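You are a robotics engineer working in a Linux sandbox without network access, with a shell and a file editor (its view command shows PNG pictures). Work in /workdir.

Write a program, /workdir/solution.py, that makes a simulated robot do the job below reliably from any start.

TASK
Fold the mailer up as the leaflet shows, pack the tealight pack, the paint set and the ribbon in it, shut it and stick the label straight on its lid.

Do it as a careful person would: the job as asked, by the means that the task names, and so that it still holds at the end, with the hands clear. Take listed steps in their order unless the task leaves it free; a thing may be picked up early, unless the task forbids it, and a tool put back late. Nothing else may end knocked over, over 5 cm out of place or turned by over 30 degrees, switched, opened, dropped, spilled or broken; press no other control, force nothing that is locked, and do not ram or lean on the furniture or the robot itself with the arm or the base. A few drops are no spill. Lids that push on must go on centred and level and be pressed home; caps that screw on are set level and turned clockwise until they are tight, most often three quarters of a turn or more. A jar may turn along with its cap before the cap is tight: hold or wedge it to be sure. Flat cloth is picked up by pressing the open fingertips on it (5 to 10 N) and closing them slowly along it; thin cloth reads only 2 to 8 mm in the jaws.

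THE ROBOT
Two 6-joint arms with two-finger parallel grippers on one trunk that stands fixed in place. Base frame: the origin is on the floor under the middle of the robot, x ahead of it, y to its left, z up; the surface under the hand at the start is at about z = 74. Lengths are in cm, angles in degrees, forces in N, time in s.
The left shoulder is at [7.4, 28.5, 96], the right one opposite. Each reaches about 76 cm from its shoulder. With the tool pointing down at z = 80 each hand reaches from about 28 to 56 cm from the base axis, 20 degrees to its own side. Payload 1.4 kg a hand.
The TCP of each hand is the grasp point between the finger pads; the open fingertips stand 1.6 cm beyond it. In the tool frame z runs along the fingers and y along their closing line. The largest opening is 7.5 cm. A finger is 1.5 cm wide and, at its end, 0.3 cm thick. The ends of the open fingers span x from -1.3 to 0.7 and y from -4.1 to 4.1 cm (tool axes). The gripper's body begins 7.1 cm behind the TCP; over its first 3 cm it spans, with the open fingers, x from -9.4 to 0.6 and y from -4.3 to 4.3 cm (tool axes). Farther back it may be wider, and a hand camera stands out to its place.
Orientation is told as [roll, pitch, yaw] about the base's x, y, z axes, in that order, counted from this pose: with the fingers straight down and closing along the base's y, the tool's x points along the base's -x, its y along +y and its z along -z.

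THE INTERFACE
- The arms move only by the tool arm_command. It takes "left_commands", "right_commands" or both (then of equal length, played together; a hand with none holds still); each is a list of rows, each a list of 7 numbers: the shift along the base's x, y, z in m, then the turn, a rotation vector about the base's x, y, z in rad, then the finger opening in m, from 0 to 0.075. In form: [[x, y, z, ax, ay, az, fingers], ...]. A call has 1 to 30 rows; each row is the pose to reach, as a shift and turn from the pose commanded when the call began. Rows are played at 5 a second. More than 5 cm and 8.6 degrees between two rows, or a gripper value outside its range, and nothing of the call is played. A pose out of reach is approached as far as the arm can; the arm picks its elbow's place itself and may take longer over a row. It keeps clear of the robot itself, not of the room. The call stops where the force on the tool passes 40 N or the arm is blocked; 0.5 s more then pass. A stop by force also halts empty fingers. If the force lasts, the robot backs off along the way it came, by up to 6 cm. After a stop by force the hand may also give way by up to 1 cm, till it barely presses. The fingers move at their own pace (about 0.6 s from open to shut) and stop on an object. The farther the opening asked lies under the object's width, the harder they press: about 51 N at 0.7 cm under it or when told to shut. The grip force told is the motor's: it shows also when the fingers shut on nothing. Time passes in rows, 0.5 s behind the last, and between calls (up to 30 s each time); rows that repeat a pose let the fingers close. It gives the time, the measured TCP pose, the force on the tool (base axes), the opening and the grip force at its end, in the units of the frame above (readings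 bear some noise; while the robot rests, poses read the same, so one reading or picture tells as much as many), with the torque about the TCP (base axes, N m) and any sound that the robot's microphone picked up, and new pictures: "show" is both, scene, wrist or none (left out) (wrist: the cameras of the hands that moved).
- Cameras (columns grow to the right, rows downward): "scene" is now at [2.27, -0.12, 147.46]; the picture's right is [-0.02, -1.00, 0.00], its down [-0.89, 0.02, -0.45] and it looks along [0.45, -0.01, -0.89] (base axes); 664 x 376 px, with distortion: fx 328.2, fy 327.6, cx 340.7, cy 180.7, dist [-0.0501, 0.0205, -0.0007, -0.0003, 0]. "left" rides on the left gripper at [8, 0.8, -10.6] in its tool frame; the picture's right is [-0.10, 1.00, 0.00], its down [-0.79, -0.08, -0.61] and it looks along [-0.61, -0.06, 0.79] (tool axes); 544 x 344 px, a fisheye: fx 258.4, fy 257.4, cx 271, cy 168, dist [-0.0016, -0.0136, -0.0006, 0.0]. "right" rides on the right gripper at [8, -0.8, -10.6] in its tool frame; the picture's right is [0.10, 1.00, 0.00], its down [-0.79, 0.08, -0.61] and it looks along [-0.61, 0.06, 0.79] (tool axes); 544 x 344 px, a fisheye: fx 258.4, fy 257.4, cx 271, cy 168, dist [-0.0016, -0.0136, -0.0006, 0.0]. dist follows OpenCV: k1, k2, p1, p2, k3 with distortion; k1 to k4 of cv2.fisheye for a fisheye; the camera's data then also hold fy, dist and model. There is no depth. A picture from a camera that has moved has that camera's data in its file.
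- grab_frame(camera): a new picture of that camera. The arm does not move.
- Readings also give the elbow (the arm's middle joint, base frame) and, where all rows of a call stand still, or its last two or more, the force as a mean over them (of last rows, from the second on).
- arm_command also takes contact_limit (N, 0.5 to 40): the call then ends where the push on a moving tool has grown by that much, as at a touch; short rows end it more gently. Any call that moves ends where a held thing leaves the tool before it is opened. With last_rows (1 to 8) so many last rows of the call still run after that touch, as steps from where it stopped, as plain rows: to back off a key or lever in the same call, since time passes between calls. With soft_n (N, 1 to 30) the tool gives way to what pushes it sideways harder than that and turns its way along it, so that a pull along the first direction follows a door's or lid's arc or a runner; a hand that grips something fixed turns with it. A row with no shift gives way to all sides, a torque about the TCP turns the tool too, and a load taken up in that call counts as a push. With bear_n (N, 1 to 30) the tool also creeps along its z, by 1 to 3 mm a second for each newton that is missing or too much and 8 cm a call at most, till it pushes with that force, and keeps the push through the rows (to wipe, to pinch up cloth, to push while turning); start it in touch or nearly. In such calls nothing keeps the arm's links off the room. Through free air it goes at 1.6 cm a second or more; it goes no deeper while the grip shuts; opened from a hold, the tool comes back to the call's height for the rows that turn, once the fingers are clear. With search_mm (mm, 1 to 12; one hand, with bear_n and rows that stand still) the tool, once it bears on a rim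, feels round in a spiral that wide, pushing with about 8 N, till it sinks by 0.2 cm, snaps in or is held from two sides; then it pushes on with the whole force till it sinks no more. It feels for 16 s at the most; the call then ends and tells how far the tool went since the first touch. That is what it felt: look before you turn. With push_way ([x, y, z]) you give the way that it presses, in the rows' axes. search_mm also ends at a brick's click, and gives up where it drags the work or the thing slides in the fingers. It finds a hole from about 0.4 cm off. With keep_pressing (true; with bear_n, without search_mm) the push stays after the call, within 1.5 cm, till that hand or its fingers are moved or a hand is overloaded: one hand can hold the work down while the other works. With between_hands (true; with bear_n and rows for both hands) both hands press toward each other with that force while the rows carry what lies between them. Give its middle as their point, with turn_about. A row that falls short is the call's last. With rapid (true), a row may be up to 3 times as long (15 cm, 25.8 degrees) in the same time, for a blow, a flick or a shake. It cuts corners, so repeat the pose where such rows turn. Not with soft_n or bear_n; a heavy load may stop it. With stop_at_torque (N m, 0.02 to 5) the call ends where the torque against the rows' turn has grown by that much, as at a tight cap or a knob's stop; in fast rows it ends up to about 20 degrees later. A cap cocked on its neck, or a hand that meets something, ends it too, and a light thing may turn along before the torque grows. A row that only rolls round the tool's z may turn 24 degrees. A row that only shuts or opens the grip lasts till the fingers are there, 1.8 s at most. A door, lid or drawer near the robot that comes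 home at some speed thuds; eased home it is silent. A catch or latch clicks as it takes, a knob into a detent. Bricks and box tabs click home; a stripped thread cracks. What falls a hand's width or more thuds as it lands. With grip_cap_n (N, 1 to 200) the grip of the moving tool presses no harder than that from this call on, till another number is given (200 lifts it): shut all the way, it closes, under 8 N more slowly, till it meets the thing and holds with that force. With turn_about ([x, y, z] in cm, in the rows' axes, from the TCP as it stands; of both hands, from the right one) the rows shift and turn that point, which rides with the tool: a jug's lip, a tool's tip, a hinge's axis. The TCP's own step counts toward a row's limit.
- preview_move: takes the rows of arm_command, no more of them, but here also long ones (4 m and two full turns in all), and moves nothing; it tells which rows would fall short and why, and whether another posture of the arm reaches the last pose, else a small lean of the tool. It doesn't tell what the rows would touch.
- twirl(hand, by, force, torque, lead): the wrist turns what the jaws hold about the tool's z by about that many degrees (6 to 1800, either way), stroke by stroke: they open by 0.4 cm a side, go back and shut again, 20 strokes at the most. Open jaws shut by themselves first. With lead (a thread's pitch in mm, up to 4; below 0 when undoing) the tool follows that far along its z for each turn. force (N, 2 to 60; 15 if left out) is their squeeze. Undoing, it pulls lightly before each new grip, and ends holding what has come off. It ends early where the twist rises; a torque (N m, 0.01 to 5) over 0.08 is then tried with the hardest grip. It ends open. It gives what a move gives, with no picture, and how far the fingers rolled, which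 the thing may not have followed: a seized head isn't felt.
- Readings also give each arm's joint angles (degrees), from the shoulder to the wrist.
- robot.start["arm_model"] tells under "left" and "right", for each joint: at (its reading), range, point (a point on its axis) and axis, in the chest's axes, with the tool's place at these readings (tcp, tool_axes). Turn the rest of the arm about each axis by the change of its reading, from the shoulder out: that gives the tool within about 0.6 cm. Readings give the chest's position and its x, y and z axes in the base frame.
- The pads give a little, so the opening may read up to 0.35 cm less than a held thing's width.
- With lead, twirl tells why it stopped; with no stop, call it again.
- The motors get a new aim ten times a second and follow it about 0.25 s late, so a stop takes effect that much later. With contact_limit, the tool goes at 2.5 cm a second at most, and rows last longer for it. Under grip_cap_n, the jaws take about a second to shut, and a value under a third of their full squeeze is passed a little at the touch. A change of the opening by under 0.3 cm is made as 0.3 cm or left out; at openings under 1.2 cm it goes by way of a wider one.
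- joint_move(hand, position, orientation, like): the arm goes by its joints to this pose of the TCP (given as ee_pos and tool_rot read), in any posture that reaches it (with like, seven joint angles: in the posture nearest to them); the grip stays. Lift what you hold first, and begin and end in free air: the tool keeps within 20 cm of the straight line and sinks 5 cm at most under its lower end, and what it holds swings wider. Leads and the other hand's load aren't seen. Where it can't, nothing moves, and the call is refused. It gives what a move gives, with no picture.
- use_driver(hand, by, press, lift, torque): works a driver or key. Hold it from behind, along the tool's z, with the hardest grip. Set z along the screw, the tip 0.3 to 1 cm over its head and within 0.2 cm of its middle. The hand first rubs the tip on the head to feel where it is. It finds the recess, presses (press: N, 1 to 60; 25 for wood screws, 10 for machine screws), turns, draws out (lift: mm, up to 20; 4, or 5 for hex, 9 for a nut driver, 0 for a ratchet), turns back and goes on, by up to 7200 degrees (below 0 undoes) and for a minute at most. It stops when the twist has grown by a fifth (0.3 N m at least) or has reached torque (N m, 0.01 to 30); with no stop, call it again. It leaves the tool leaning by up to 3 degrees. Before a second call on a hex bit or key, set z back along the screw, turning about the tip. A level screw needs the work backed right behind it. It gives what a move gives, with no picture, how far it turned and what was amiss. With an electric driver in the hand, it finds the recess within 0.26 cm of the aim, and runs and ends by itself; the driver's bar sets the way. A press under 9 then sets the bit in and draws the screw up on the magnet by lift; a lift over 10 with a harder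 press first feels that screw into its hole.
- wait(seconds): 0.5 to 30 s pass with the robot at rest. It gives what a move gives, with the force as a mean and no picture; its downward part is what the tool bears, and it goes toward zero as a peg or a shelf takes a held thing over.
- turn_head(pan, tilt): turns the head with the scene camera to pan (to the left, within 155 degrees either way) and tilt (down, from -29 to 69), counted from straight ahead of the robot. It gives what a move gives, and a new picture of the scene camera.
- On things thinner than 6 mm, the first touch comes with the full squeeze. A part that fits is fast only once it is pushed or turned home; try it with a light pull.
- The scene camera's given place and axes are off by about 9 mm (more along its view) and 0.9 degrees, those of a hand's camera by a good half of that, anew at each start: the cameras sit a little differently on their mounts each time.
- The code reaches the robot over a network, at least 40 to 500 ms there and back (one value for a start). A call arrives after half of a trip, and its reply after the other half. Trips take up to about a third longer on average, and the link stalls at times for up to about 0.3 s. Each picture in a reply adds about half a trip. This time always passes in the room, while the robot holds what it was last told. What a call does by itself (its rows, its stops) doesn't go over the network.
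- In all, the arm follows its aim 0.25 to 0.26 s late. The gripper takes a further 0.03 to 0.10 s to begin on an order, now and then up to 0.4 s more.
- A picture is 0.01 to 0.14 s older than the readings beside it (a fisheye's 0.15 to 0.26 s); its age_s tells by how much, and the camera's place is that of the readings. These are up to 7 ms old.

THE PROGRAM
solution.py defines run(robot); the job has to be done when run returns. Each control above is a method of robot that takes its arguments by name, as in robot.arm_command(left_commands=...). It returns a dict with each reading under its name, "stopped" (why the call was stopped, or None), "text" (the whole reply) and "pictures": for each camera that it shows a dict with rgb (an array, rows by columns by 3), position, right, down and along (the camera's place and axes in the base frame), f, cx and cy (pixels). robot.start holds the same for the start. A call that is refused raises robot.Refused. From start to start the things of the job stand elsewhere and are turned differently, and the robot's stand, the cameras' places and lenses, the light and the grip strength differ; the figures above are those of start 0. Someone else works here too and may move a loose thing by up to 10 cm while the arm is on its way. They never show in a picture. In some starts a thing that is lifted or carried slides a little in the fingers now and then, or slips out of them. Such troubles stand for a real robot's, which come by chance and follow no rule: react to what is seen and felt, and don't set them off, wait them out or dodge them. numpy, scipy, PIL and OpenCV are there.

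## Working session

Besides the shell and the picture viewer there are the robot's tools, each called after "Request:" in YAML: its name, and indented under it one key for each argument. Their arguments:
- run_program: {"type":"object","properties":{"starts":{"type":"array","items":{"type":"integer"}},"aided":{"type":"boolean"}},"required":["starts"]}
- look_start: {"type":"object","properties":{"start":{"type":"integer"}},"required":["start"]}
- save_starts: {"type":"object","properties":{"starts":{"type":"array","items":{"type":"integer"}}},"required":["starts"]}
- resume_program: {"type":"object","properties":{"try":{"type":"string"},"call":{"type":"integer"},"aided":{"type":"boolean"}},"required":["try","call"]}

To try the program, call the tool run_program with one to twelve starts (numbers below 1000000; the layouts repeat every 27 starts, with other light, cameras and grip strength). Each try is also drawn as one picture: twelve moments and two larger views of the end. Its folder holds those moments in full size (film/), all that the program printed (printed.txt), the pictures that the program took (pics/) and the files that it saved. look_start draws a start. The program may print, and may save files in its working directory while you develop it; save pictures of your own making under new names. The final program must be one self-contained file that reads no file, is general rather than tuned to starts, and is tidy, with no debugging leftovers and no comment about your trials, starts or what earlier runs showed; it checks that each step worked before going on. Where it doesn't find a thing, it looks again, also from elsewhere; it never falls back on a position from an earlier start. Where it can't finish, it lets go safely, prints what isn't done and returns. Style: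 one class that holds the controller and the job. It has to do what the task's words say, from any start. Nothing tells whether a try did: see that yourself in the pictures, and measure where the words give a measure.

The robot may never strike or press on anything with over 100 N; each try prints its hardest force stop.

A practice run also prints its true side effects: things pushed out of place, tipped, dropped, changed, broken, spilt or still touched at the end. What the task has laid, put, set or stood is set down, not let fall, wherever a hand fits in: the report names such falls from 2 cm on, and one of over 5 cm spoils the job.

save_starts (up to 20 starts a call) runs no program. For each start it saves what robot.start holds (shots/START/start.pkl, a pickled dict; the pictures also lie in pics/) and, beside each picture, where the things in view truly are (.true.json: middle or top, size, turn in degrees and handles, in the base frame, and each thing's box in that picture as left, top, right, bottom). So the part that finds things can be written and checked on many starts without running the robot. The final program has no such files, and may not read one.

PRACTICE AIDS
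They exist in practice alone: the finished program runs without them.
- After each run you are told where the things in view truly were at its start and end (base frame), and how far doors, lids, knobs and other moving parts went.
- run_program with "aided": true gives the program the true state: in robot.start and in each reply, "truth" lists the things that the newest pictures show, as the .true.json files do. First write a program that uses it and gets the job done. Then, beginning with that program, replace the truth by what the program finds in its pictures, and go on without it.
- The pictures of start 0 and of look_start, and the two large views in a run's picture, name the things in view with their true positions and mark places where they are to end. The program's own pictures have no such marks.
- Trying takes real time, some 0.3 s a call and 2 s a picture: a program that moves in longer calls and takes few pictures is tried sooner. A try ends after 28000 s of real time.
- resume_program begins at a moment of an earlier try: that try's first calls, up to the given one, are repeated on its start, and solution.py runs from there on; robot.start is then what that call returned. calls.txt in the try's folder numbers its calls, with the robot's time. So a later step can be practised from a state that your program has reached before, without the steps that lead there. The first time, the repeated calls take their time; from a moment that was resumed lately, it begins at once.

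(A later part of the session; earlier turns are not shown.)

```bash
cd /workdir; ls; cat core.py
```

```text
cal1.py
cal2.py
cal3.py
cal4.py
core.py
dev.py
dry.py
exp.py
exp_roll.py
fit0.py
geo.py
kin.py
lay.py
mk.sh
mont.py
off.py
opt.py
out.sh
pics
runs
shots
snaps.py
solution.py
st
start0
t1.py
tips.py
tools.py
view
from types import SimpleNamespace

import cv2
import numpy as np
from scipy.ndimage import map_coordinates
from scipy.optimize import least_squares
from scipy.spatial.transform import Rotation

HANDS = ("left", "right")
SIDE = {"left": 1, "right": -1}
JOINTS = [0, 1, 3, 4, 5, 6]
DOWN = np.diag([-1.0, 1.0, -1.0])
TIP = np.array([0.0, 0.0, 1.6])
WRIST = np.array([4.4, 0.0, 16.63])
UPPER_ARM, FOREARM = 26.4, np.hypot(6, 24.5)
TIP_CORNERS = np.array([[0.67, 3.95, 1.6], [0.67, -3.95, 1.6]])
FRICTION = np.array([0.17, 0.68, 0.45, 0.3, 0.35, 0.33])
STIFFNESS = np.array([80.0, 80.0, 80.0, 10.0, 10.0, 10.0])
TABLE = 74.0
CARD = 0.29

HALF_OUTLINE = np.array([
    (-11.85, 1.0), (-11.85, 9.45), (-11.6, 9.5), (-11.6, 12.2), (-10.3, 14.6), (-5.65, 14.6), (-5.65, 16.1),
    (-5.3, 16.4), (-5.1, 22.9), (5.1, 22.9), (5.3, 16.4), (5.65, 16.1), (5.65, 14.6), (10.3, 14.6), (11.7, 12.2),
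    (11.7, 9.45), (12.2, 8.7), (13.2, 10.8), (15, 12.7), (17.5, 13.8), (20.5, 13.8), (22.6, 8.62), (23, 8.2),
    (27, 8.2), (28.1, 7.6), (28.55, 6.4), (28.55, 0)])
OUTLINE = np.vstack([HALF_OUTLINE, (HALF_OUTLINE * [1, -1])[::-1]])



def box_corners(u0, u1, half):
    return [(u0, -half), (u1, -half), (u1, half), (u0, half)]


# name: parent, a point of the crease, the way from the crease to the free edge, corners in the flat blank
PANELS = {
    "base": (None, (0, 0), (0, 0), box_corners(-5.62, 5.62, 9.82)),
    "F": ("base", (-5.62, 0), (-1, 0), box_corners(-11.85, -5.62, 9.45)),
    "B": ("base", (5.62, 0), (1, 0), box_corners(5.62, 11.93, 9.45)),
    "L": ("B", (11.93, 0), (1, 0), box_corners(11.93, 22.95, 8.62)),
    "T": ("L", (22.95, 0), (1, 0), [(22.95, -8.2), (27, -8.2), (28.1, -7.6), (28.55, -6.4), (28.55, 6.4), (28.1, 7.6),
                                    (27, 8.2), (22.95, 8.2)])}
for prefix, side in (("l", 1), ("r", -1)):
    for name, parent, corners in (
            ("fe", "F", [(-5.9, 9.45), (-5.9, 14.6), (-10.3, 14.6), (-11.6, 12.2), (-11.6, 9.45)]),
            ("be", "B", [(5.9, 9.45), (5.9, 14.6), (10.3, 14.6), (11.7, 12.2), (11.7, 9.45)]),
            ("w", "L", [(12.2, 8.62), (13.2, 10.8), (15, 12.7), (17.5, 13.8), (20.5, 13.8), (22.6, 8.62)]),
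            ("o", "base", [(-5.65, 9.82), (-5.65, 16.14), (5.65, 16.14), (5.65, 9.82)]),
            ("t", prefix + "o", [(-5.5, 16.14), (-5.3, 16.83), (5.3, 16.83), (5.5, 16.14)]),
            ("i", prefix + "t", [(-5.3, 16.83), (-5.1, 22.9), (5.1, 22.9), (5.3, 16.83)])):
        PANELS[prefix + name] = (parent, (0, side * corners[0][1]), (0, side), np.array(corners) * [1, side])


class Failed(Exception):
    pass


def sin(angle):
    return np.sin(np.radians(angle))


def cos(angle):
    return np.cos(np.radians(angle))


def acos(value):
    return np.degrees(np.arccos(np.clip(value, -1, 1)))


def atan(y, x):
    return np.degrees(np.arctan2(y, x))


def turn(vector):
    """Rotation matrix of a rotation vector in degrees."""
    return cv2.Rodrigues(np.radians(np.asarray(vector, float)))[0]


def turn_of(matrix):
    """Rotation vector in degrees of a rotation matrix."""
    return Rotation.from_matrix(matrix).as_rotvec(degrees=True)


def rpy(roll, pitch, yaw):
    return turn([0, 0, yaw]) @ turn([0, pitch, 0]) @ turn([roll, 0, 0]) @ DOWN


class Job:
    def __init__(self, robot):
        self.robot = robot
        self.reply = robot.start
        self.arms = {hand: self.make_arm(hand) for hand in HANDS}
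        self.scene_error = np.zeros(6)
        self.box = None

    # ---------------------------------------------------------------- kinematics

    def make_arm(self, hand):
        side = SIDE[hand]
        arm = SimpleNamespace(
            hand=hand, limits=np.array(self.robot.start["arm_model"][hand]["range"])[JOINTS],
            points=np.array([[6, 0, 91.9], [8, 0, 96], [8, 0, 122.4], [2, 0, 146.9], [2, 0, 154.29], [2, 0, 154.29]])
            + [0, 30 * side, 0], axes=np.array([[0, 0, -side], *[[0, 1, 0]] * 3, [-side, 0, 0], [0, 1, 0]], float),
            error=np.zeros(21), lag=np.array([-FRICTION, FRICTION]), way=np.zeros(6),
            grip=min(self.reply[hand + "_grip_width"], 7.5), push=np.zeros(6), bias=np.zeros(6))
        arm.sent = np.array(self.reply[hand + "_ee_pos"]), rpy(*self.reply[hand + "_tool_rot"])
        arm.q = self.solve(arm, *arm.sent)[0]
        return arm

    @staticmethod
    def fk(arm, q):
        """TCP, tool axes, joint points and joint axes as the motors read them."""
        rot, shift, points, axes = np.eye(3), np.zeros(3), [], []
        for point, axis, angle in zip(arm.points, arm.axes, q):
            points.append(rot @ point + shift)
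            axes.append(rot @ axis)
            rot = rot @ turn(axis * angle)
            shift = points[-1] - rot @ point
        rot = rot @ turn([90 * SIDE[arm.hand], 0, 0])
        return points[-1] + rot @ WRIST, rot, np.array(points), np.array(axes)

    @staticmethod
    def solve(arm, tcp, rot):
        """Joint readings for a pose of the TCP, and the centimetres of reach that are left."""
        side, wrist = SIDE[arm.hand], tcp - rot @ WRIST - [6, 30 * SIDE[arm.hand], 96]
        swing = atan(wrist[1], wrist[0])
        rot = turn([0, 0, -swing]) @ rot
        pitch, bend = atan(rot[0, 2], rot[2, 2]) % 360, acos(-side * rot[1, 2])
        out, up = np.hypot(*wrist[:2]) - 2 - 7.39 * sin(pitch), wrist[2] - 7.39 * cos(pitch)
        elbow = acos((out ** 2 + up ** 2 - UPPER_ARM ** 2 - FOREARM ** 2) / (2 * UPPER_ARM * FOREARM))
        shoulder = atan(out, up) - atan(FOREARM * sin(elbow), UPPER_ARM + FOREARM * cos(elbow))
        elbow += atan(6, 24.5)
        x = turn([side * bend, 0, 0]) @ turn([0, -pitch, 0]) @ rot[:, 0]
        return (np.array([-side * swing, shoulder, elbow, pitch - shoulder - elbow, bend, atan(-x[2], x[0])]),
                UPPER_ARM + FOREARM - np.hypot(out, up))

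    def true_pose(self, arm, q, error=None):
        """Where the fingertips truly are at these joint readings."""
        error = arm.error if error is None else error
        tcp, rot = self.fk(arm, q + error[:6])[:2]
        mount = turn(error[9:12])
        rot = mount @ rot
        return arm.points[0] + mount @ (tcp - arm.points[0]) + error[6:9] + rot @ (TIP + error[18:21]), rot

    def ik(self, arm, tip, rot):
        """Joint readings that truly put the fingertips at this pose, and about how many cm it is within reach."""
        error = arm.error
        mount = turn(error[9:12])
        tcp = arm.points[0] + mount.T @ (tip - rot @ (TIP + error[18:21]) - error[6:9] - arm.points[0])
        q, slack = self.solve(arm, tcp, mount.T @ rot)
        q -= error[:6]
        return q, min(slack, np.minimum(q - arm.limits[:, 0], arm.limits[:, 1] - q).min() / 4)

    def margin(self, hand, tip, rot):
        return self.ik(self.arms[hand], np.asarray(tip, float), rot)[1]

    def read_joints(self, hand, reply=None):
        reply = reply or self.reply
        return self.solve(self.arms[hand], np.array(reply[hand + "_ee_pos"]), rpy(*reply[hand + "_tool_rot"]))[0]

    def where(self, hand):
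        return self.true_pose(self.arms[hand], self.read_joints(hand))

    def aim(self, hand):
        return self.true_pose(self.arms[hand], self.arms[hand].q)

    # ---------------------------------------------------------------- motion

    def command_for(self, arm):
        """The pose to command so that the soft joints come to arm.q and push with arm.push."""
        at, rot, points, axes = self.fk(arm, arm.q)
        torque = np.cross(axes, (at + rot @ TIP - points) / 100) @ arm.push[:3] + axes @ arm.push[3:] / 100
        lag = arm.lag[0] + (arm.lag[1] - arm.lag[0]) * (arm.way + 1) / 2
        q = arm.q + lag + arm.bias + np.degrees(torque / STIFFNESS)
        return self.fk(arm, np.clip(q, arm.limits[:, 0] + 0.5, arm.limits[:, 1] - 0.5))[:2]

    def leg(self, arm, goal, step):
        """The rows that a waypoint needs, and the joint readings along the way to it."""
        tip, rot = self.true_pose(arm, arm.q)
        shift, spin = np.asarray(goal.get("tip", tip)) - tip, turn_of(goal.get("rot", rot) @ rot.T)
        pace, first = goal.get("step", step), arm.q

        def straight(part):
            q, margin = self.ik(arm, tip + part * shift, turn(part * spin) @ rot)
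            if margin < 0:
                raise Failed(f"the {arm.hand} hand can't reach {np.round(tip + part * shift)} {margin:.1f} {q.round()}")
            return q

        last = straight(1)
        rows = max(goal.get("rows", 1), np.linalg.norm(shift) / pace, np.linalg.norm(spin) / min(6.0, 4 * pace))
        if goal.get("free"):
            return max(rows, abs(last - first).max() / 7), lambda part: first + part * (last - first)
        return rows, straight

    def move(self, step=2.5, rest=1, **paths):
        """Moves one or both hands through waypoints: dicts with tip, rot, grip and push, each optional."""
        options = {key: paths.pop(key) for key in list(paths) if key not in HANDS}
        paths = {hand: path if isinstance(path, list) else [path] for hand, path in paths.items()}
        rows = {hand: [] for hand in paths}
        for index in range(max(map(len, paths.values()))):
            legs, count = {}, 1
            for hand, path in paths.items():
                arm, goal = self.arms[hand], path[index] if index < len(path) else {}
                needed, joints = self.leg(arm, goal, step)
                extra = np.r_[goal.get("push", arm.push), 0, 0, 0][:6] - arm.push
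                legs[hand] = joints, arm.push, extra, arm.grip, goal.get("grip", arm.grip) - arm.grip
                count = max(count, needed, np.linalg.norm(extra[:3]) / 2.5)
            count = int(np.ceil(count - 0.01))
            for part in np.arange(1, count + 1) / count:
                for hand, (joints, push, extra, grip, wider) in legs.items():
                    arm, q = self.arms[hand], joints(part)
                    arm.way = np.clip(arm.way + (q - arm.q) / 0.1, -1, 1)
                    arm.q, arm.push, arm.grip = q, push + part * extra, grip + part * wider
                    rows[hand].append((*self.command_for(arm), arm.grip))
        return self.play({hand: poses + poses[-1:] * rest for hand, poses in rows.items()}, **options)

    def play(self, rows, **options):
        rows = self.in_short_steps(rows)
        total = len(next(iter(rows.values())))
        for first in range(0, total, 30):
            commands = {}
            for hand, poses in rows.items():
                arm = self.arms[hand]
                origin, axes = arm.sent
                commands[hand + "_commands"] = [
                    [*((tcp - origin) / 100), *np.radians(turn_of(rot @ axes.T)), min(max(grip, 0), 7.5) / 100]
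                    for tcp, rot, grip in poses[first:first + 30]]
                arm.sent = poses[first:first + 30][-1][:2]
            self.reply = self.robot.arm_command(**commands, **options)
            if self.reply["stopped"] or "short" in self.reply["text"]:
                raise Failed(f"{self.reply['stopped']} {[l for l in self.reply['text'].splitlines() if 'short' in l]}")
        return self.reply

    def in_short_steps(self, rows):
        """Puts further rows between those that lie farther apart than a row can go."""
        last, short = {hand: self.arms[hand].sent for hand in rows}, {hand: [] for hand in rows}
        for poses in zip(*rows.values()):
            steps = [(tcp - last[hand][0], turn_of(rot @ last[hand][1].T)) for hand, (tcp, rot, _) in zip(rows, poses)]
            count = 1 + int(max(max(np.linalg.norm(shift) / 4.8, np.linalg.norm(spin) / 8.2) for shift, spin in steps))
            for hand, (shift, spin), pose in zip(rows, steps, poses):
                short[hand] += [(last[hand][0] + shift * part, turn(spin * part) @ last[hand][1], pose[2])
                                for part in np.arange(1, count + 1) / count]
                last[hand] = pose
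        return {hand: poses for hand, poses in short.items()}

    def settle(self, *hands, tolerance=0.1, tries=3):
        """In free air: learns how far each joint trails and takes out what is left of the miss."""
        for _ in range(tries):
            rows = {}
            for hand in hands:
                arm = self.arms[hand]
                if np.linalg.norm(self.where(hand)[0] - self.aim(hand)[0]) < tolerance:
                    continue
                for joint, miss in enumerate(arm.q - self.read_joints(hand)):
                    if abs(arm.way[joint]) == 1 and abs(miss) < 1.5:
                        arm.lag[int(arm.way[joint] > 0), joint] += miss
                    if abs(miss) > 0.06:
                        arm.way[joint] = np.sign(miss)
                rows[hand] = [(*self.command_for(arm), arm.grip)] * 2
            if not rows:
                break
            self.play(rows)

    # ---------------------------------------------------------------- cameras

    @staticmethod
    def project(camera, points):
        x, y, z = np.moveaxis((np.asarray(points, float) - camera.position) @ camera.axes, -1, 0)
        k = camera.dist
        if camera.fisheye:
            radius = np.hypot(x, y) + 1e-12
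            angle = np.arctan2(radius, z)
            t = angle * angle
            scale = angle * (1 + t * (k[0] + t * (k[1] + t * (k[2] + t * k[3])))) / radius
            a, b = x * scale, y * scale
        else:
            a, b = x / np.maximum(z, 1e-3), y / np.maximum(z, 1e-3)
            t = np.minimum(a * a + b * b, 2.5)
            scale = 1 + t * (k[0] + t * (k[1] + t * k[4]))
            a, b = (a * scale + 2 * k[2] * a * b + k[3] * (t + 2 * a * a),
                    b * scale + k[2] * (t + 2 * b * b) + 2 * k[3] * a * b)
        return np.stack([a, b], -1) * camera.focal + camera.centre

    @staticmethod
    def shifted(camera, error):
        return SimpleNamespace(**{**vars(camera), "position": camera.position + error[:3],
                                  "axes": turn(error[3:]) @ camera.axes})

    def hand_camera(self, arm, camera, error):
        tip, rot = self.true_pose(arm, camera.q, error)
        return tip + rot @ (camera.mount[0] + error[12:15]), rot @ turn(error[15:18]) @ camera.mount[1]

    def camera(self, name, reply):
        """The picture of that camera with the place where it truly was."""
        shot = reply["pictures"][name]
        axes = Rotation.from_matrix(np.array([shot["right"], shot["down"], shot["along"]]).T).as_matrix()
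        camera = SimpleNamespace(
            name=name, rgb=shot["rgb"], position=np.array(shot["position"]), axes=axes, dist=shot["dist"],
            fisheye=shot["model"] == "fisheye", focal=np.array([shot["f"], shot["fy"]]),
            centre=np.array([shot["cx"], shot["cy"]]))
        if name == "scene":
            return self.shifted(camera, self.scene_error)
        arm = self.arms[name]
        camera.q = self.read_joints(name, reply)
        tcp, rot = self.fk(arm, camera.q)[:2]
        camera.mount = rot.T @ (camera.position - tcp) - TIP, rot.T @ axes
        camera.position, camera.axes = self.hand_camera(arm, camera, arm.error)
        return camera

    def look(self, name):
        shot = self.robot.grab_frame(camera=name)
        return self.camera(name, {**self.reply, **shot})

    @staticmethod
    def sample(image, pixels):
        return map_coordinates(image.astype(np.float32), [pixels[..., 1], pixels[..., 0]], order=1)

    @staticmethod
    def card_colours(camera):
        """Masks of the pink card and the wood, and a picture that is bright on the card."""
        red, green, blue = np.moveaxis(cv2.GaussianBlur(camera.rgb.astype(np.float32), (0, 0), 0.7) + 4, -1, 0)
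        tint, lit = np.log(red * blue / green ** 2), red + green + blue > 180
        return lit & (tint > 0.18) & (tint < 0.9), lit & (tint < 0.05) & (red > 1.2 * blue), red + blue - 2 * green

    # ---------------------------------------------------------------- the flat blank and calibration

    def at(self, points, box=None):
        """Base-frame place of points in the mailer's frame (toward the lid, to the left, up from the table)."""
        x, y, yaw = self.box if box is None else box
        return np.asarray(points, float) @ turn([0, 0, yaw]).T + [x, y, TABLE]

    @staticmethod
    def folded(name, points, angles):
        """Mailer-frame place of points of a panel, given as in the flat blank with their height over its middle."""
        points = np.asarray(points, float)
        while name != "base":
            parent, (u, v), (du, dv), _ = PANELS[name]
            if angles.get(name):
                points = (points - [u, v, 0]) @ turn(np.array([dv, -du, 0]) * angles[name]).T + [u, v, 0]
            name = parent
        return points + [0, 0, CARD / 2]

    @staticmethod
    def outline_points():
        points, normals = [], []
        for a, b in zip(OUTLINE[:-1], OUTLINE[1:]):
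            length = np.linalg.norm(b - a)
            count = int(length / 0.5) if length > 0.8 else 0
            for part in (np.arange(count) + 0.5) / max(count, 1):
                points.append([*(a + (b - a) * part), CARD])
                normals.append([(a - b)[1] / length, (b - a)[0] / length, 0])
        return np.array(points), np.array(normals)

    def find_blank(self, camera):
        pink = self.card_colours(camera)[0]
        x, y = np.meshgrid(np.arange(-10, 110, 0.5), np.arange(-75, 75, 0.5), indexing="ij")
        plan = self.sample(pink, self.project(camera, np.stack([x, y, np.full_like(x, TABLE + CARD)], -1)))
        best = (0, None)
        for yaw in range(-180, 180, 3):
            shape = np.zeros((129, 129), np.float32)
            corners = OUTLINE @ turn([0, 0, yaw])[:2, :2].T * 2 + 64
            cv2.fillPoly(shape, [np.round(corners[:, ::-1]).astype(np.int32)], 1)
            _, score, _, (column, row) = cv2.minMaxLoc(cv2.matchTemplate(plan, shape, cv2.TM_CCOEFF_NORMED))
            if score > best[0]:
                best = score, np.array([x[row + 64, 0], y[0, column + 64], yaw])
        return best[1] if best[0] > 0.75 else None

    def camera_from_blank(self, camera, box, reach=4.0):
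        """Where the camera is if the flat blank lies at box, with the weight of that estimate, or None."""
        points, normals = self.outline_points()
        pink, wood, bright = self.card_colours(camera)
        score = pink.astype(np.float32) - wood
        edge, inner, outer = (self.at(points + gap * normals, box) for gap in (0, -0.7, 0.7))
        tangents = self.at(points + 0.05 * np.cross(normals, [0, 0, 1]), box)
        shifts = np.arange(-reach, reach + 0.1, 0.6)
        guesses = [np.array([x, y, 0, 0, 0, yaw]) for x in shifts for y in shifts for yaw in (-4, 0, 4)]

        def overlap(error):
            moved = self.shifted(camera, error)
            inside, outside = self.sample(score, self.project(moved, np.stack([inner[::2], outer[::2]])))
            return inside.sum() - outside.sum()

        error = max(guesses, key=overlap)
        for span in (12, 8, 5, 3, 3):
            moved = self.shifted(camera, error)
            pixels = self.project(moved, edge)
            across = (self.project(moved, tangents) - pixels)[:, ::-1] * [1, -1]
            across /= np.linalg.norm(across, axis=1)[:, None]
            across *= np.sign(((self.project(moved, outer) - pixels) * across).sum(1))[:, None]
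            lines = pixels[:, None] + np.arange(-span - 3, span + 3.01, 0.25)[:, None] * across[:, None]
            profile = self.sample(bright, lines)
            drop = (profile[:, :-6] - profile[:, 6:])[:, 9:-9]
            index, each = drop.argmax(1) + 12, np.arange(len(lines))
            good = ((self.sample(pink, lines[each, index - 10]) > 0.9) & (drop.max(1) > 10)
                    & (self.sample(wood, lines[each, index + 12]) > 0.5))
            if good.sum() < 80:
                return None
            seen = lines[each, index][good]

            def misses(error):
                return ((self.project(self.shifted(camera, error), edge[good]) - seen) * across[good]).sum(1)

            fit = least_squares(misses, error, loss="soft_l1", f_scale=0.5)
            error = fit.x
        if np.median(abs(fit.fun)) > 0.8:
            return None
        spread = 2.0 * np.linalg.inv(fit.jac.T @ fit.jac) + np.diag([0.06] * 3 + [0.15] * 3) ** 2
        return self.shifted(camera, error), np.linalg.cholesky(np.linalg.inv(spread)).T

    def find_fingertips(self, cameras):
        """Pixels of the open fingers' tips, which stand dark in every picture of a hand's camera."""
        image = cv2.GaussianBlur(np.median([c.rgb.max(2) for c in cameras], 0).astype(np.float32), (0, 0), 0.6)
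        mounted = SimpleNamespace(**{**vars(cameras[0]), "position": cameras[0].mount[0] + TIP,
                                     "axes": cameras[0].mount[1]})
        found = []
        for left, top in self.project(mounted, TIP_CORNERS).astype(int) - 28:
            window = image[top:top + 70, left:left + 56]
            labels = cv2.connectedComponents((window < np.percentile(window, 12) + 45).astype(np.uint8))[1]
            rows, columns = np.nonzero(labels == np.bincount(labels[-1])[1:].argmax() + 1)
            point = np.array([columns[rows <= rows.min() + 1].mean(), rows.min()])
            line = point + np.arange(-4, 4.01, 0.1)[:, None] * [0, 1]
            profile = self.sample(window, line)
            point = line[np.argmax(profile < (profile[:10].mean() + profile[-10:].mean()) / 2)]
            line = point + [0, 1.5] + np.arange(-5, 5.01, 0.25)[:, None] * [1, 0]
            profile = self.sample(window, line)
            weight = np.clip(min(profile[0], profile[-1]) - profile - 10, 1e-6, None)
            found.append([left + weight @ line[:, 0] / weight.sum(), top + point[1]])
        return mounted, np.array(found)

    def survey_poses(self, hand, count=8):
        """Well-reached poses, as unlike as may be, from which that hand's camera sees the blank."""
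        arm, side, random = self.arms[hand], SIDE[hand], np.random.default_rng(0)
        poses, joints = [], []
        while len(poses) < 60:
            roll, pitch, yaw, u, v, height = random.uniform([-30, -35, 0, -9, -10, 6], [30, 10, 100, 10, 14, 15])
            tip, rot = self.at([u, side * v, height]), rpy(roll, pitch, -side * yaw)
            sight = rot @ [-0.35, 0, 0.94]
            eye = tip + rot @ [8, 0, -12.2]
            target = eye + sight * (TABLE - eye[2]) / sight[2]
            wrist = tip + rot @ [-4.4, 0, -18]
            if (np.linalg.norm(target - self.at([3, 0, 0])) < 14 and min(eye[0], wrist[0]) > 23 and eye[2] > TABLE + 14
                    and self.margin(hand, tip, rot) > 2):
                poses.append((tip, rot))
                joints.append(self.ik(arm, tip, rot)[0] / [10, 15, 20, 20, 20, 30])
        chosen = [0]
        while len(chosen) < count:
            apart = np.linalg.norm(np.array(joints)[:, None] - np.array(joints)[chosen], axis=2).min(1)
            chosen.append(int(apart.argmax()))
        return [poses[index] for index in sorted(chosen, key=lambda index: joints[index][0])]

    def calibrate(self, scene, views):
        """Fits both arms, the cameras' mounts and the blank's place to pictures of the blank."""
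        guess = self.box
        fixes = {hand: [fix for fix in (self.camera_from_blank(c, guess) for c in views[hand]) if fix]
                 for hand in HANDS}
        scene_fix = self.camera_from_blank(scene, guess)
        if scene_fix is None or min(map(len, fixes.values())) < 4:
            return False
        tips = {hand: self.find_fingertips(views[hand]) for hand in HANDS}
        spread = np.r_[0.6, 0.8, 0.8, 2, 2, 2.5, [0.5] * 3, [0.7] * 3, [0.35] * 3, [0.4] * 3, [0.1] * 3]

        def placed(camera, change):
            spin, centre = turn([0, 0, change[2]]), np.r_[guess[:2], 0]
            return spin @ (camera.position - centre) + centre + [*change[:2], 0], spin @ camera.axes, spin

        def gap(position, axes, camera, change):
            seen, seen_axes, spin = placed(camera, change)
            return np.r_[spin.T @ (position - seen), spin.T @ np.degrees(cv2.Rodrigues(axes @ seen_axes.T)[0].ravel())]

        def misses(x):
            out = [gap(scene.position, scene.axes, scene_fix[0], x[42:]) / ([0.8] * 3 + [0.9] * 3)]
            for hand, error in zip(HANDS, (x[:21], x[21:42])):
                out += [weight @ gap(*self.hand_camera(self.arms[hand], seen, error), seen, x[42:])
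                        for seen, weight in fixes[hand]]
                mounted, pixels = tips[hand]
                out += [(self.project(self.shifted(mounted, error[12:18]), TIP_CORNERS) - pixels).ravel() / 0.5,
                        error / spread]
            return np.concatenate(out)

        fit = least_squares(misses, np.zeros(45), loss="soft_l1", f_scale=2.0, ftol=1e-4)
        self.arms["left"].error, self.arms["right"].error = fit.x[:21], fit.x[21:42]
        self.box = guess + fit.x[42:]
        position, axes, _ = placed(scene_fix[0], fit.x[42:])
        self.scene_error = np.r_[position - scene.position, turn_of(axes @ scene.axes.T)]
        self.dbg = fit, fixes, tips
        return True
```

```bash
cd /workdir; cat dev.py; cat exp_roll.py; cat exp.py; cat dry.py off.py out.sh snaps.py mk.sh
```

```text
import pickle, os, time
from PIL import Image
np.set_printoptions(suppress=True, linewidth=170, precision=2)
SHORT = {'front wall':'F','back wall':'B','lid':'L','tuck flap':'T','left front ear':'lfe','right front ear':'rfe','left back ear':'lbe','right back ear':'rbe','left outer wall':'lo','right outer wall':'ro','left wall top':'lt','right wall top':'rt','left inner wall':'li','right inner wall':'ri','left lid wing':'lw','right lid wing':'rw'}
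class Counted:
    def __init__(s, robot, n=0): s._r = robot; s.n = n; s.start = robot.start; s.Refused = robot.Refused; s.truth = robot.start.get('truth')
    def __getattr__(s, name):
        f = getattr(s._r, name)
        def call(**k):
            o = f(**k)
            s.n += 1
            if o.get('truth'): s.truth = o['truth']
            return o
        return call
class Dev(Job):
    shots = 0; show = HANDS
    def __init__(s, robot, state=None):
        if state is None: super().__init__(Counted(robot))
        else:
            st = pickle.load(open(state, 'rb')); s.__dict__.update(st['job']); s.robot = Counted(robot, st['n']); s.reply = robot.start
            for a in s.arms.values(): a.push = np.r_[a.push, 0, 0, 0][:6]; a.bias = getattr(a, 'bias', np.zeros(6)); n = s.make_arm(a.hand); a.points, a.axes = n.points, n.axes
    def save(s, name):
        pickle.dump(dict(n=s.robot.n, job={k: v for k, v in s.__dict__.items() if k not in ('robot', 'reply', 'dbg')}), open(name + '.pkl', 'wb'))
        print('CHECKPOINT', name, 'call', s.robot.n, 't', s.reply['time_s'])
    def local(s, p): return (np.asarray(p) - [s.box[0], s.box[1], TABLE]) @ turn([0, 0, s.box[2]])
    def tell(s, tag=''):
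        T = {t['name']: t for t in s.robot.truth or []}
        out = ' '.join(f"{SHORT[n[7:]]}={t['now']:.0f}" for n, t in sorted(T.items()) if n[7:] in SHORT and abs(t['now']) > 0.5)
        m = T.get('mailer', {})
        hands = ' '.join(f"{h[0].upper()}{s.local(s.where(h)[0]).round(2).tolist()} F{np.array(s.reply[h + '_wrist_force']).round().astype(int).tolist()} g{s.reply[h + '_grip_width']:.1f}".replace(', ', ',') for h in s.show)
        snd = [l for l in s.reply['text'].split('\n') if 'sound' in l or 'click' in l or 'thud' in l or 'heard' in l]
        print(f"[{s.robot.n}] {tag}: {out} | {' '.join(map(str, [*m.get('centre', []), m.get('yaw'), m.get('tilt')]))} | {hands}", *snd)
    def snap(s, tag, *names):
        for name in names or ('scene',):
            c = s.look(name); s.shots += 1
            pickle.dump((c, s.box, s.robot.truth, {h: (s.read_joints(h), s.where(h), s.reply[h + '_grip_width']) for h in HANDS}), open(f'snap_{s.robot.n:03d}_{s.shots:03d}_{tag}_{name}.pkl', 'wb'))
        s.tell(tag)
        return c
    def R(s, roll=0, pitch=0, yaw=0): return turn([0, 0, s.box[2] + yaw]) @ turn([0, pitch, 0]) @ turn([roll, 0, 0]) @ DOWN
    def park(s, *hands):
        s.move(step=4, **{h: dict(tip=[30, 42 * SIDE[h], 96], rot=rpy(0, 0, 0)) for h in hands})
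    def survey(s):
        s.park(*HANDS)
        s.reply = s.robot.turn_head(pan=0, tilt=60)
        scene = s.camera('scene', s.reply); s.box = s.find_blank(scene); views = {}
        for h in HANDS:
            views[h] = []; sd = SIDE[h]
            for tip, rot in s.survey_poses(h):
                s.move(step=3.5, rest=2, show='wrist', **{h: dict(tip=tip, rot=rot)})
                views[h].append(s.camera(h, s.reply))
            s.park(h)
        print('calibrated', s.calibrate(scene, views), s.box, [len(f) for f in s.dbg[1].values()], abs(s.dbg[0].fun).max())
    def F(s, z, x):
        z = np.array(z, float) / np.linalg.norm(z); x = np.array(x, float) - z * (z @ x); x /= np.linalg.norm(x)
        return turn([0, 0, s.box[2]]) @ np.array([x, np.cross(z, x), z]).T
    def ang(s, key):
        return next((t['now'] for t in s.robot.truth if SHORT.get(t['name'][7:]) == key), None)
    def V(s, v): return turn([0, 0, s.box[2]]) @ np.array(v, float)
    def W(s, tip, force, point, torque=(0, 0, 0)):
        f = s.V(force); return np.r_[f, np.cross(s.at(point) - tip, f) + s.V(torque)]
    def servo(s, hand, gain=.8):
        a = s.arms[hand]; a.bias = np.clip(a.bias + gain * (a.q - s.read_joints(hand)), -8, 8)
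def sin(a): return np.sin(np.radians(a))
def cos(a): return np.cos(np.radians(a))

def run(robot):
    try: exp(robot)
    except Exception:
        import traceback; print(traceback.format_exc()[-700:])
    print('\n' * 3000)


UP = np.array([0, 0, 1.])
class Fold(Dev):
    def locate(s):
        P, Q = [], []
        for t in s.robot.truth:
            k = SHORT.get(t['name'][7:])
            if k in ('F', 'B', 'lo', 'ro'): P.append([*PANELS[k][1]]); Q.append(t['pivot'][:2])
            if t['name'] == 'mailer': P.append([0, 0]); Q.append(t['centre'][:2]); yaw = t['yaw'] + 90
        ax = [np.degrees(np.arctan2(t['axis'][1], t['axis'][0])) - np.degrees(np.arctan2(-PANELS[SHORT[t['name'][7:]]][2][0], PANELS[SHORT[t['name'][7:]]][2][1]))
              for t in s.robot.truth if SHORT.get(t['name'][7:]) in ('F', 'B', 'lo', 'ro', 'L', 'lt', 'rt')]
        yaw = np.mean([(a + 180) % 360 - 180 for a in ax]) if ax else s.box[2]
        s.box = np.r_[(np.array(Q) - np.array(P) @ turn([0, 0, yaw])[:2, :2].T).mean(0), yaw]
        s.angles = {**getattr(s, 'angles', {}), **{SHORT[t['name'][7:]]: t['now'] for t in s.robot.truth if t['name'][7:] in SHORT}}
    def crease(s, name, hand, station):
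        _, c, d, corners = PANELS[name]; d = np.array([*d, 0.]); along = np.array([0, -SIDE[hand], 0.]) if d[0] else np.array([1., 0, 0])
        c = np.array([*c, CARD / 2]); width = (np.array(corners) @ d[:2]).max() - c @ d
        return c + abs(along) * station, d, along, width
    def straddle_pose(s, name, hand, station, lean, a, back=.5, extra=0, dz=0, P=0, M=0, H=0, **k):
        c, d, l, w = s.crease(name, hand, station)
        p, m = d * cos(a) + UP * sin(a), UP * cos(a) - d * sin(a); R = s.F(-m * cos(lean) + l * sin(lean), -l); A = c - d * back + UP * (CARD / 2 + dz)
        tip = s.at(A + p * (w + back + extra) / 2) - .65 * R[:, 0]
        return dict(tip=tip, rot=R, push=s.W(tip, -H * d - P * UP, A, M * np.cross(d, UP)), **k)
    def straddle(s, name, hand, station, lean, top, back=.5, P=15, M=15, cap=7, steps=None):
        pose = lambda a, **k: s.straddle_pose(name, hand, station, lean, a, back, **k)
        gap = s.crease(name, hand, station)[3] + back; extra = min(7.5 - gap, 1.0); a0 = -np.degrees(CARD / (gap + extra))
        mv = lambda path, **k: s.move(**{hand: path}, **k)
        mv([pose(a0, extra=extra, dz=8, grip=gap + extra), pose(a0, extra=extra, dz=1.2)]); s.settle(hand)
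        mv([pose(a0, extra=extra, dz=-.25, step=.7), pose(a0, extra=extra, P=P)]); s.tell('press')
        mv({**pose(a0, P=P), 'grip': 0}, rest=5, grip_cap_n=cap); s.tell('shut')
        for part in steps or [range(3, top + 1, 5)]:
            mv([pose(a, P=P, M=M * min(1, (a + 3) / 12), H=3) for a in part]); s.tell('a%d' % part[-1])
        mv([pose(part[-1], P=5, grip=7.5, rows=2), pose(part[-1], dz=.5)], rest=2); mv(pose(part[-1], dz=5)); s.snap('lifted', hand)
    def pinch_pose(s, name, hand, station, lean, a, r=3, off=0, P=0, M=0, **k):
        c, d, l, w = s.crease(name, hand, station)
        p, m = d * cos(a) + UP * sin(a), UP * cos(a) - d * sin(a); tip = s.at(c + p * (w - r) + m * off)
        return dict(tip=tip, rot=s.F(-p * cos(lean) + l * sin(lean), -l), push=s.W(tip, -P * UP, c, M * np.cross(d, UP)), **k)
    def lean(s, hand, yaw, out, back):
        sd = SIDE[hand]
        return turn([0, 0, s.box[2]]) @ turn([-sd * out, -back, 0]) @ turn([0, 0, -sd * yaw]) @ DOWN
    def poke(s, name, u, v, angles, rot, gap=.9, force=0, **k):
        p = s.folded(name, [(u, v, -gap), (u, v, 1 - gap)], angles)
        return dict(tip=s.at(p[0]), rot=rot, push=s.V(force * (p[1] - p[0])), **k)
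    def rolled(s, hand, w, angle):
        T = turn(s.V([-SIDE[hand] * angle, 0, 0])); c = s.at([0, 14.6 * SIDE[hand], 0])
        return {**w, 'tip': c + T @ (w['tip'] - c), 'rot': T @ w['rot']}
    def fork(s, hand, b, push=1):
        sd = SIDE[hand]; I = lambda *v: np.interp(b, [25, 60, 90, 120, 150], v)
        d = I(9.3, 9.3, 9.3, 8.5, 7.5); R = s.lean(hand, I(10, 40, 70, 95, 120), I(70, 66, 62, 60, 60), I(15, 10, 0, 0, 0)); g = I(7.5, 6, 4.5, 4, 3.5)
        w = s.poke('L', 5.62 + d, 6.3 * sd, {'B': b}, R, gap=I(1.3, 1, .5, .3, .3), force=push * .6 * (.406 * b + 7) / d, grip=g)
        w['tip'] = w['tip'] - sd * R[:, 1] * g / 2 - .5 * R[:, 0]
        return w
    def lidpush(s, hand, b, push=1):
        sd = SIDE[hand]; I = lambda *v: np.interp(b, [35, 60, 90, 120, 150], v)
        d = I(9.3, 9.3, 9.3, 8, 6.5); R = s.lean(hand, 0, I(70, 70, 66, 55, 42), I(12, 5, 0, 0, 5))
        return s.poke('L', 5.62 + d, I(7, 7, 6.5, 6, 6) * sd, {'B': b}, R, gap=I(1.3, 1, .8, .5, .3), force=push * .6 * (.406 * b + 7) / d, grip=0)
    def roller(s, hand, o, ti, out, back=22, g=0, r=4, gap=.4, f=1, u=-.5):
        sd = SIDE[hand]; p = hand[0]; R = s.lean(hand, 0, out, back)
        w = s.poke(p + 'i', u, sd * (16.83 + r), {p + 'o': o, p + 't': ti / 2, p + 'i': ti / 2}, R, gap=gap, force=f, grip=g)
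        w['tip'] = w['tip'] + sd * R[:, 1] * (g / 2)
        return w
    def earpush(s, hand, e, B, o, g=0, f=0, r=3.2, n=3.5, gap=.7):
        sd = SIDE[hand]; R = s.lean(hand, *o)
        w = s.poke(hand[0] + 'be', 5.62 + r, sd * (9.45 + n), {'B': B, hand[0] + 'be': e}, R, gap=gap, force=f, grip=g)
        w['tip'] = w['tip'] + sd * R[:, 1] * (g / 2)
        return w
def exp(robot):
    j = Fold(robot, '/workdir/st/B.pkl'); j.show = ['right']; j.locate()
    j.box = np.array([41.3, -.3, -1.5])
    hold = lambda a, **k: j.pinch_pose('F', 'left', 6, 30, a, **k)
    out = lambda w, d: {**w, 'tip': w['tip'] - d * w['rot'][:, 2], 'push': [0, 0, 0]}
    def ear(e, f=0):
        I = lambda *v: np.interp(e, [-5, 30, 60, 90, 115, 160], v)
        return j.poke('rbe', 5.62 + I(4, 3.6, 3, 2.4, 2.2, 2.2), -9.45 - 3.8, {'B': 80, 'rbe': e}, j.lean('right', I(128, 122, 120, 120, 125, 128), I(44, 36, 28, 22, 22, 28), I(30, 24, 16, 8, 8, 10)), gap=I(1.2, 1, .8, .7, .6, .5), force=f)
    j.move(right=[{**out(ear(-20), 9), 'free': 1}, ear(-20)]); j.snap('before')
    for part in (range(0, 61, 15), (75, 90), (105, 120), (135, 150)):
        j.move(right=[ear(e, .5 + e / 70) for e in part], rest=2); j.snap('ear%d' % part[-1])
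    j.move(right=[ear(120), ear(95), ear(70), out(ear(70), 10)]); j.snap('ear', 'scene')
    j.locate(); j.save('ears')
    w = j.roller('right', 20, 12, 50, gap=1, f=0)
    j.move(left=[j.rolled('left', hold(82, M=8), a) for a in (8, 16)], right=[{**out(w, 10), 'tip': j.at([-3, -30, 16]), 'free': 1}, out(w, 7)]); j.tell('lift')
    j.move(right=w); j.tell('under')
    j.move(left=[j.rolled('left', hold(86, M=15), 8), hold(90, P=12, M=20)]); j.tell('down')
    for o, ti, ou, g, gap, f in ((45, 25, 45, 0, .8, .8), (70, 40, 35, 0, .6, 1.2), (88, 55, 25, 2, .4, 1.6), (90, 80, 20, 6, .3, 2), (90, 105, 15, 5.8, .3, 2), (90, 130, 10, 4.2, .3, 1), (90, 155, 5, 2.6, .2, 0), (90, 180, 0, 0, .15, 0)):
        j.move(right=j.roller('right', o, ti, ou, g=g, gap=gap, f=f, step=1.5) if 0 else {**j.roller('right', o, ti, ou, g=g, gap=gap, f=f), 'step': 1.2}, rest=2); (j.snap if ti in (25, 55, 130, 180) else j.tell)('r%d_%d' % (o, ti))
    j.save('squeezed')
    j.move(right=dict(grip=4), rest=3); j.snap('open', 'right'); j.move(right=out({**j.roller('right', 90, 180, 0), 'grip': 4}, 10)); j.snap('end', 'scene', 'right', 'left')
def exp(robot):
    j = Fold(robot, '/workdir/st/ears.pkl'); j.show = ['right']; j.locate()
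    out = lambda w, d: {**w, 'tip': w['tip'] - d * w['rot'][:, 2], 'push': [0, 0, 0]}
    wing = lambda b, p=1: j.poke('L', 5.62 + 7, -7.5, {'B': b}, j.lean('right', -10, 60, 0), gap=.7, force=p * 3, grip=0)
    j.move(right=[{**out(wing(55), 10), 'free': 1}, wing(55, 0)]); j.snap('behind')
    for top in (80, 92, 100):
        j.move(right=[wing(b) for b in range(70, top, 10)] + [wing(top)], rest=2); j.snap('push%d' % top)
        j.move(right=[wing(b, 0) for b in (75, 55)], rest=2); j.snap('free')
    j.reply = j.robot.wait(seconds=10); j.snap('wait')
"""Dry run of exp.py on an ideal robot without physics."""
import sys,builtins
from off import *
class Dry:
    Refused=Exception
    def __init__(s,n=5):
        s.start=dict(pickle.load(open(f'/workdir/shots/{n}/start.pkl','rb'))); s.start['truth']=[]; s.pose=None; s.t=0
    def arm_command(s,**k):
        r=dict(s.start,stopped=None,text='')
        for h in HANDS:
            a=J[0].arms[h]; t,R=Job.fk(a,a.q)[:2]; r[h+'_ee_pos']=t; e=Rotation.from_matrix(R@DOWN).as_euler('xyz',degrees=True); r[h+'_tool_rot']=e; r[h+'_grip_width']=a.grip
            s.t+=len(k.get(h+'_commands',[]))*.1
        return r
    def grab_frame(s,camera): return s.start
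J=[]; _i=Dev.__init__
def init(s,*a): _i(s,*a); J.append(s)
Dev.__init__=init; Dev.snap=Dev.tell=Dev.save=lambda *a,**k:None; Fold.locate=lambda s:None; Dev.ang=lambda s,k:getattr(s,'angles',{}).get(k,60)
exec(open('/workdir/exp.py').read())
r=Dry(); exp(r); print('dry ok, calls',J[0].robot.n)
import pickle,sys,types
src=open('/workdir/core.py').read()+open('/workdir/dev.py').read()
exec(src)
class FakeRobot:
    Refused=Exception
    def __init__(s,start): s.start=start
def offline(state='st/cal5.pkl',start=5):
    return Fold(FakeRobot(pickle.load(open(f'/workdir/shots/{start}/start.pkl','rb'))),state)
#!/bin/sh
R=$(ls -d runs/* | tail -1); echo $R; grep . $R/printed.txt | cut -c1-${1:-260}
import sys,glob,pickle
from core import *
from mont import mont
def lastrun(): return sorted(glob.glob('runs/*'))[-1]
def loadsn(pat='*',run=None): return [(f,pickle.load(open(f,'rb'))) for f in sorted(glob.glob((run or lastrun())+'/snap_'+pat+'.pkl'))]
def crop(c,box,half=95,size=440):
    if c.name!='scene': return cv2.resize(c.rgb[::-1,::-1],None,fx=size/344,fy=size/344,interpolation=cv2.INTER_CUBIC)
    q=Job.project(c,np.array([box[0]+3,box[1],78.])); s=size/(2*half)
    M=np.array([[s,0,size*.79-s*q[0]],[0,s,size/2-s*q[1]]]); return cv2.warpAffine(c.rgb,M,(int(size*1.58),size),flags=cv2.INTER_CUBIC)
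if __name__=='__main__':
    pat=sys.argv[1] if len(sys.argv)>1 else '*'; size=int(sys.argv[2]) if len(sys.argv)>2 else 300; cols=int(sys.argv[3]) if len(sys.argv)>3 else 3
    S=loadsn(pat,sys.argv[4] if len(sys.argv)>4 else None)
    mont([crop(d[0],d[1],size=size) for f,d in S],'view/a.png',cols,1,[f.split('snap_')[1][:-4] for f,d in S])
#!/bin/sh
cat core.py dev.py ${1:-exp.py} > solution.py
```

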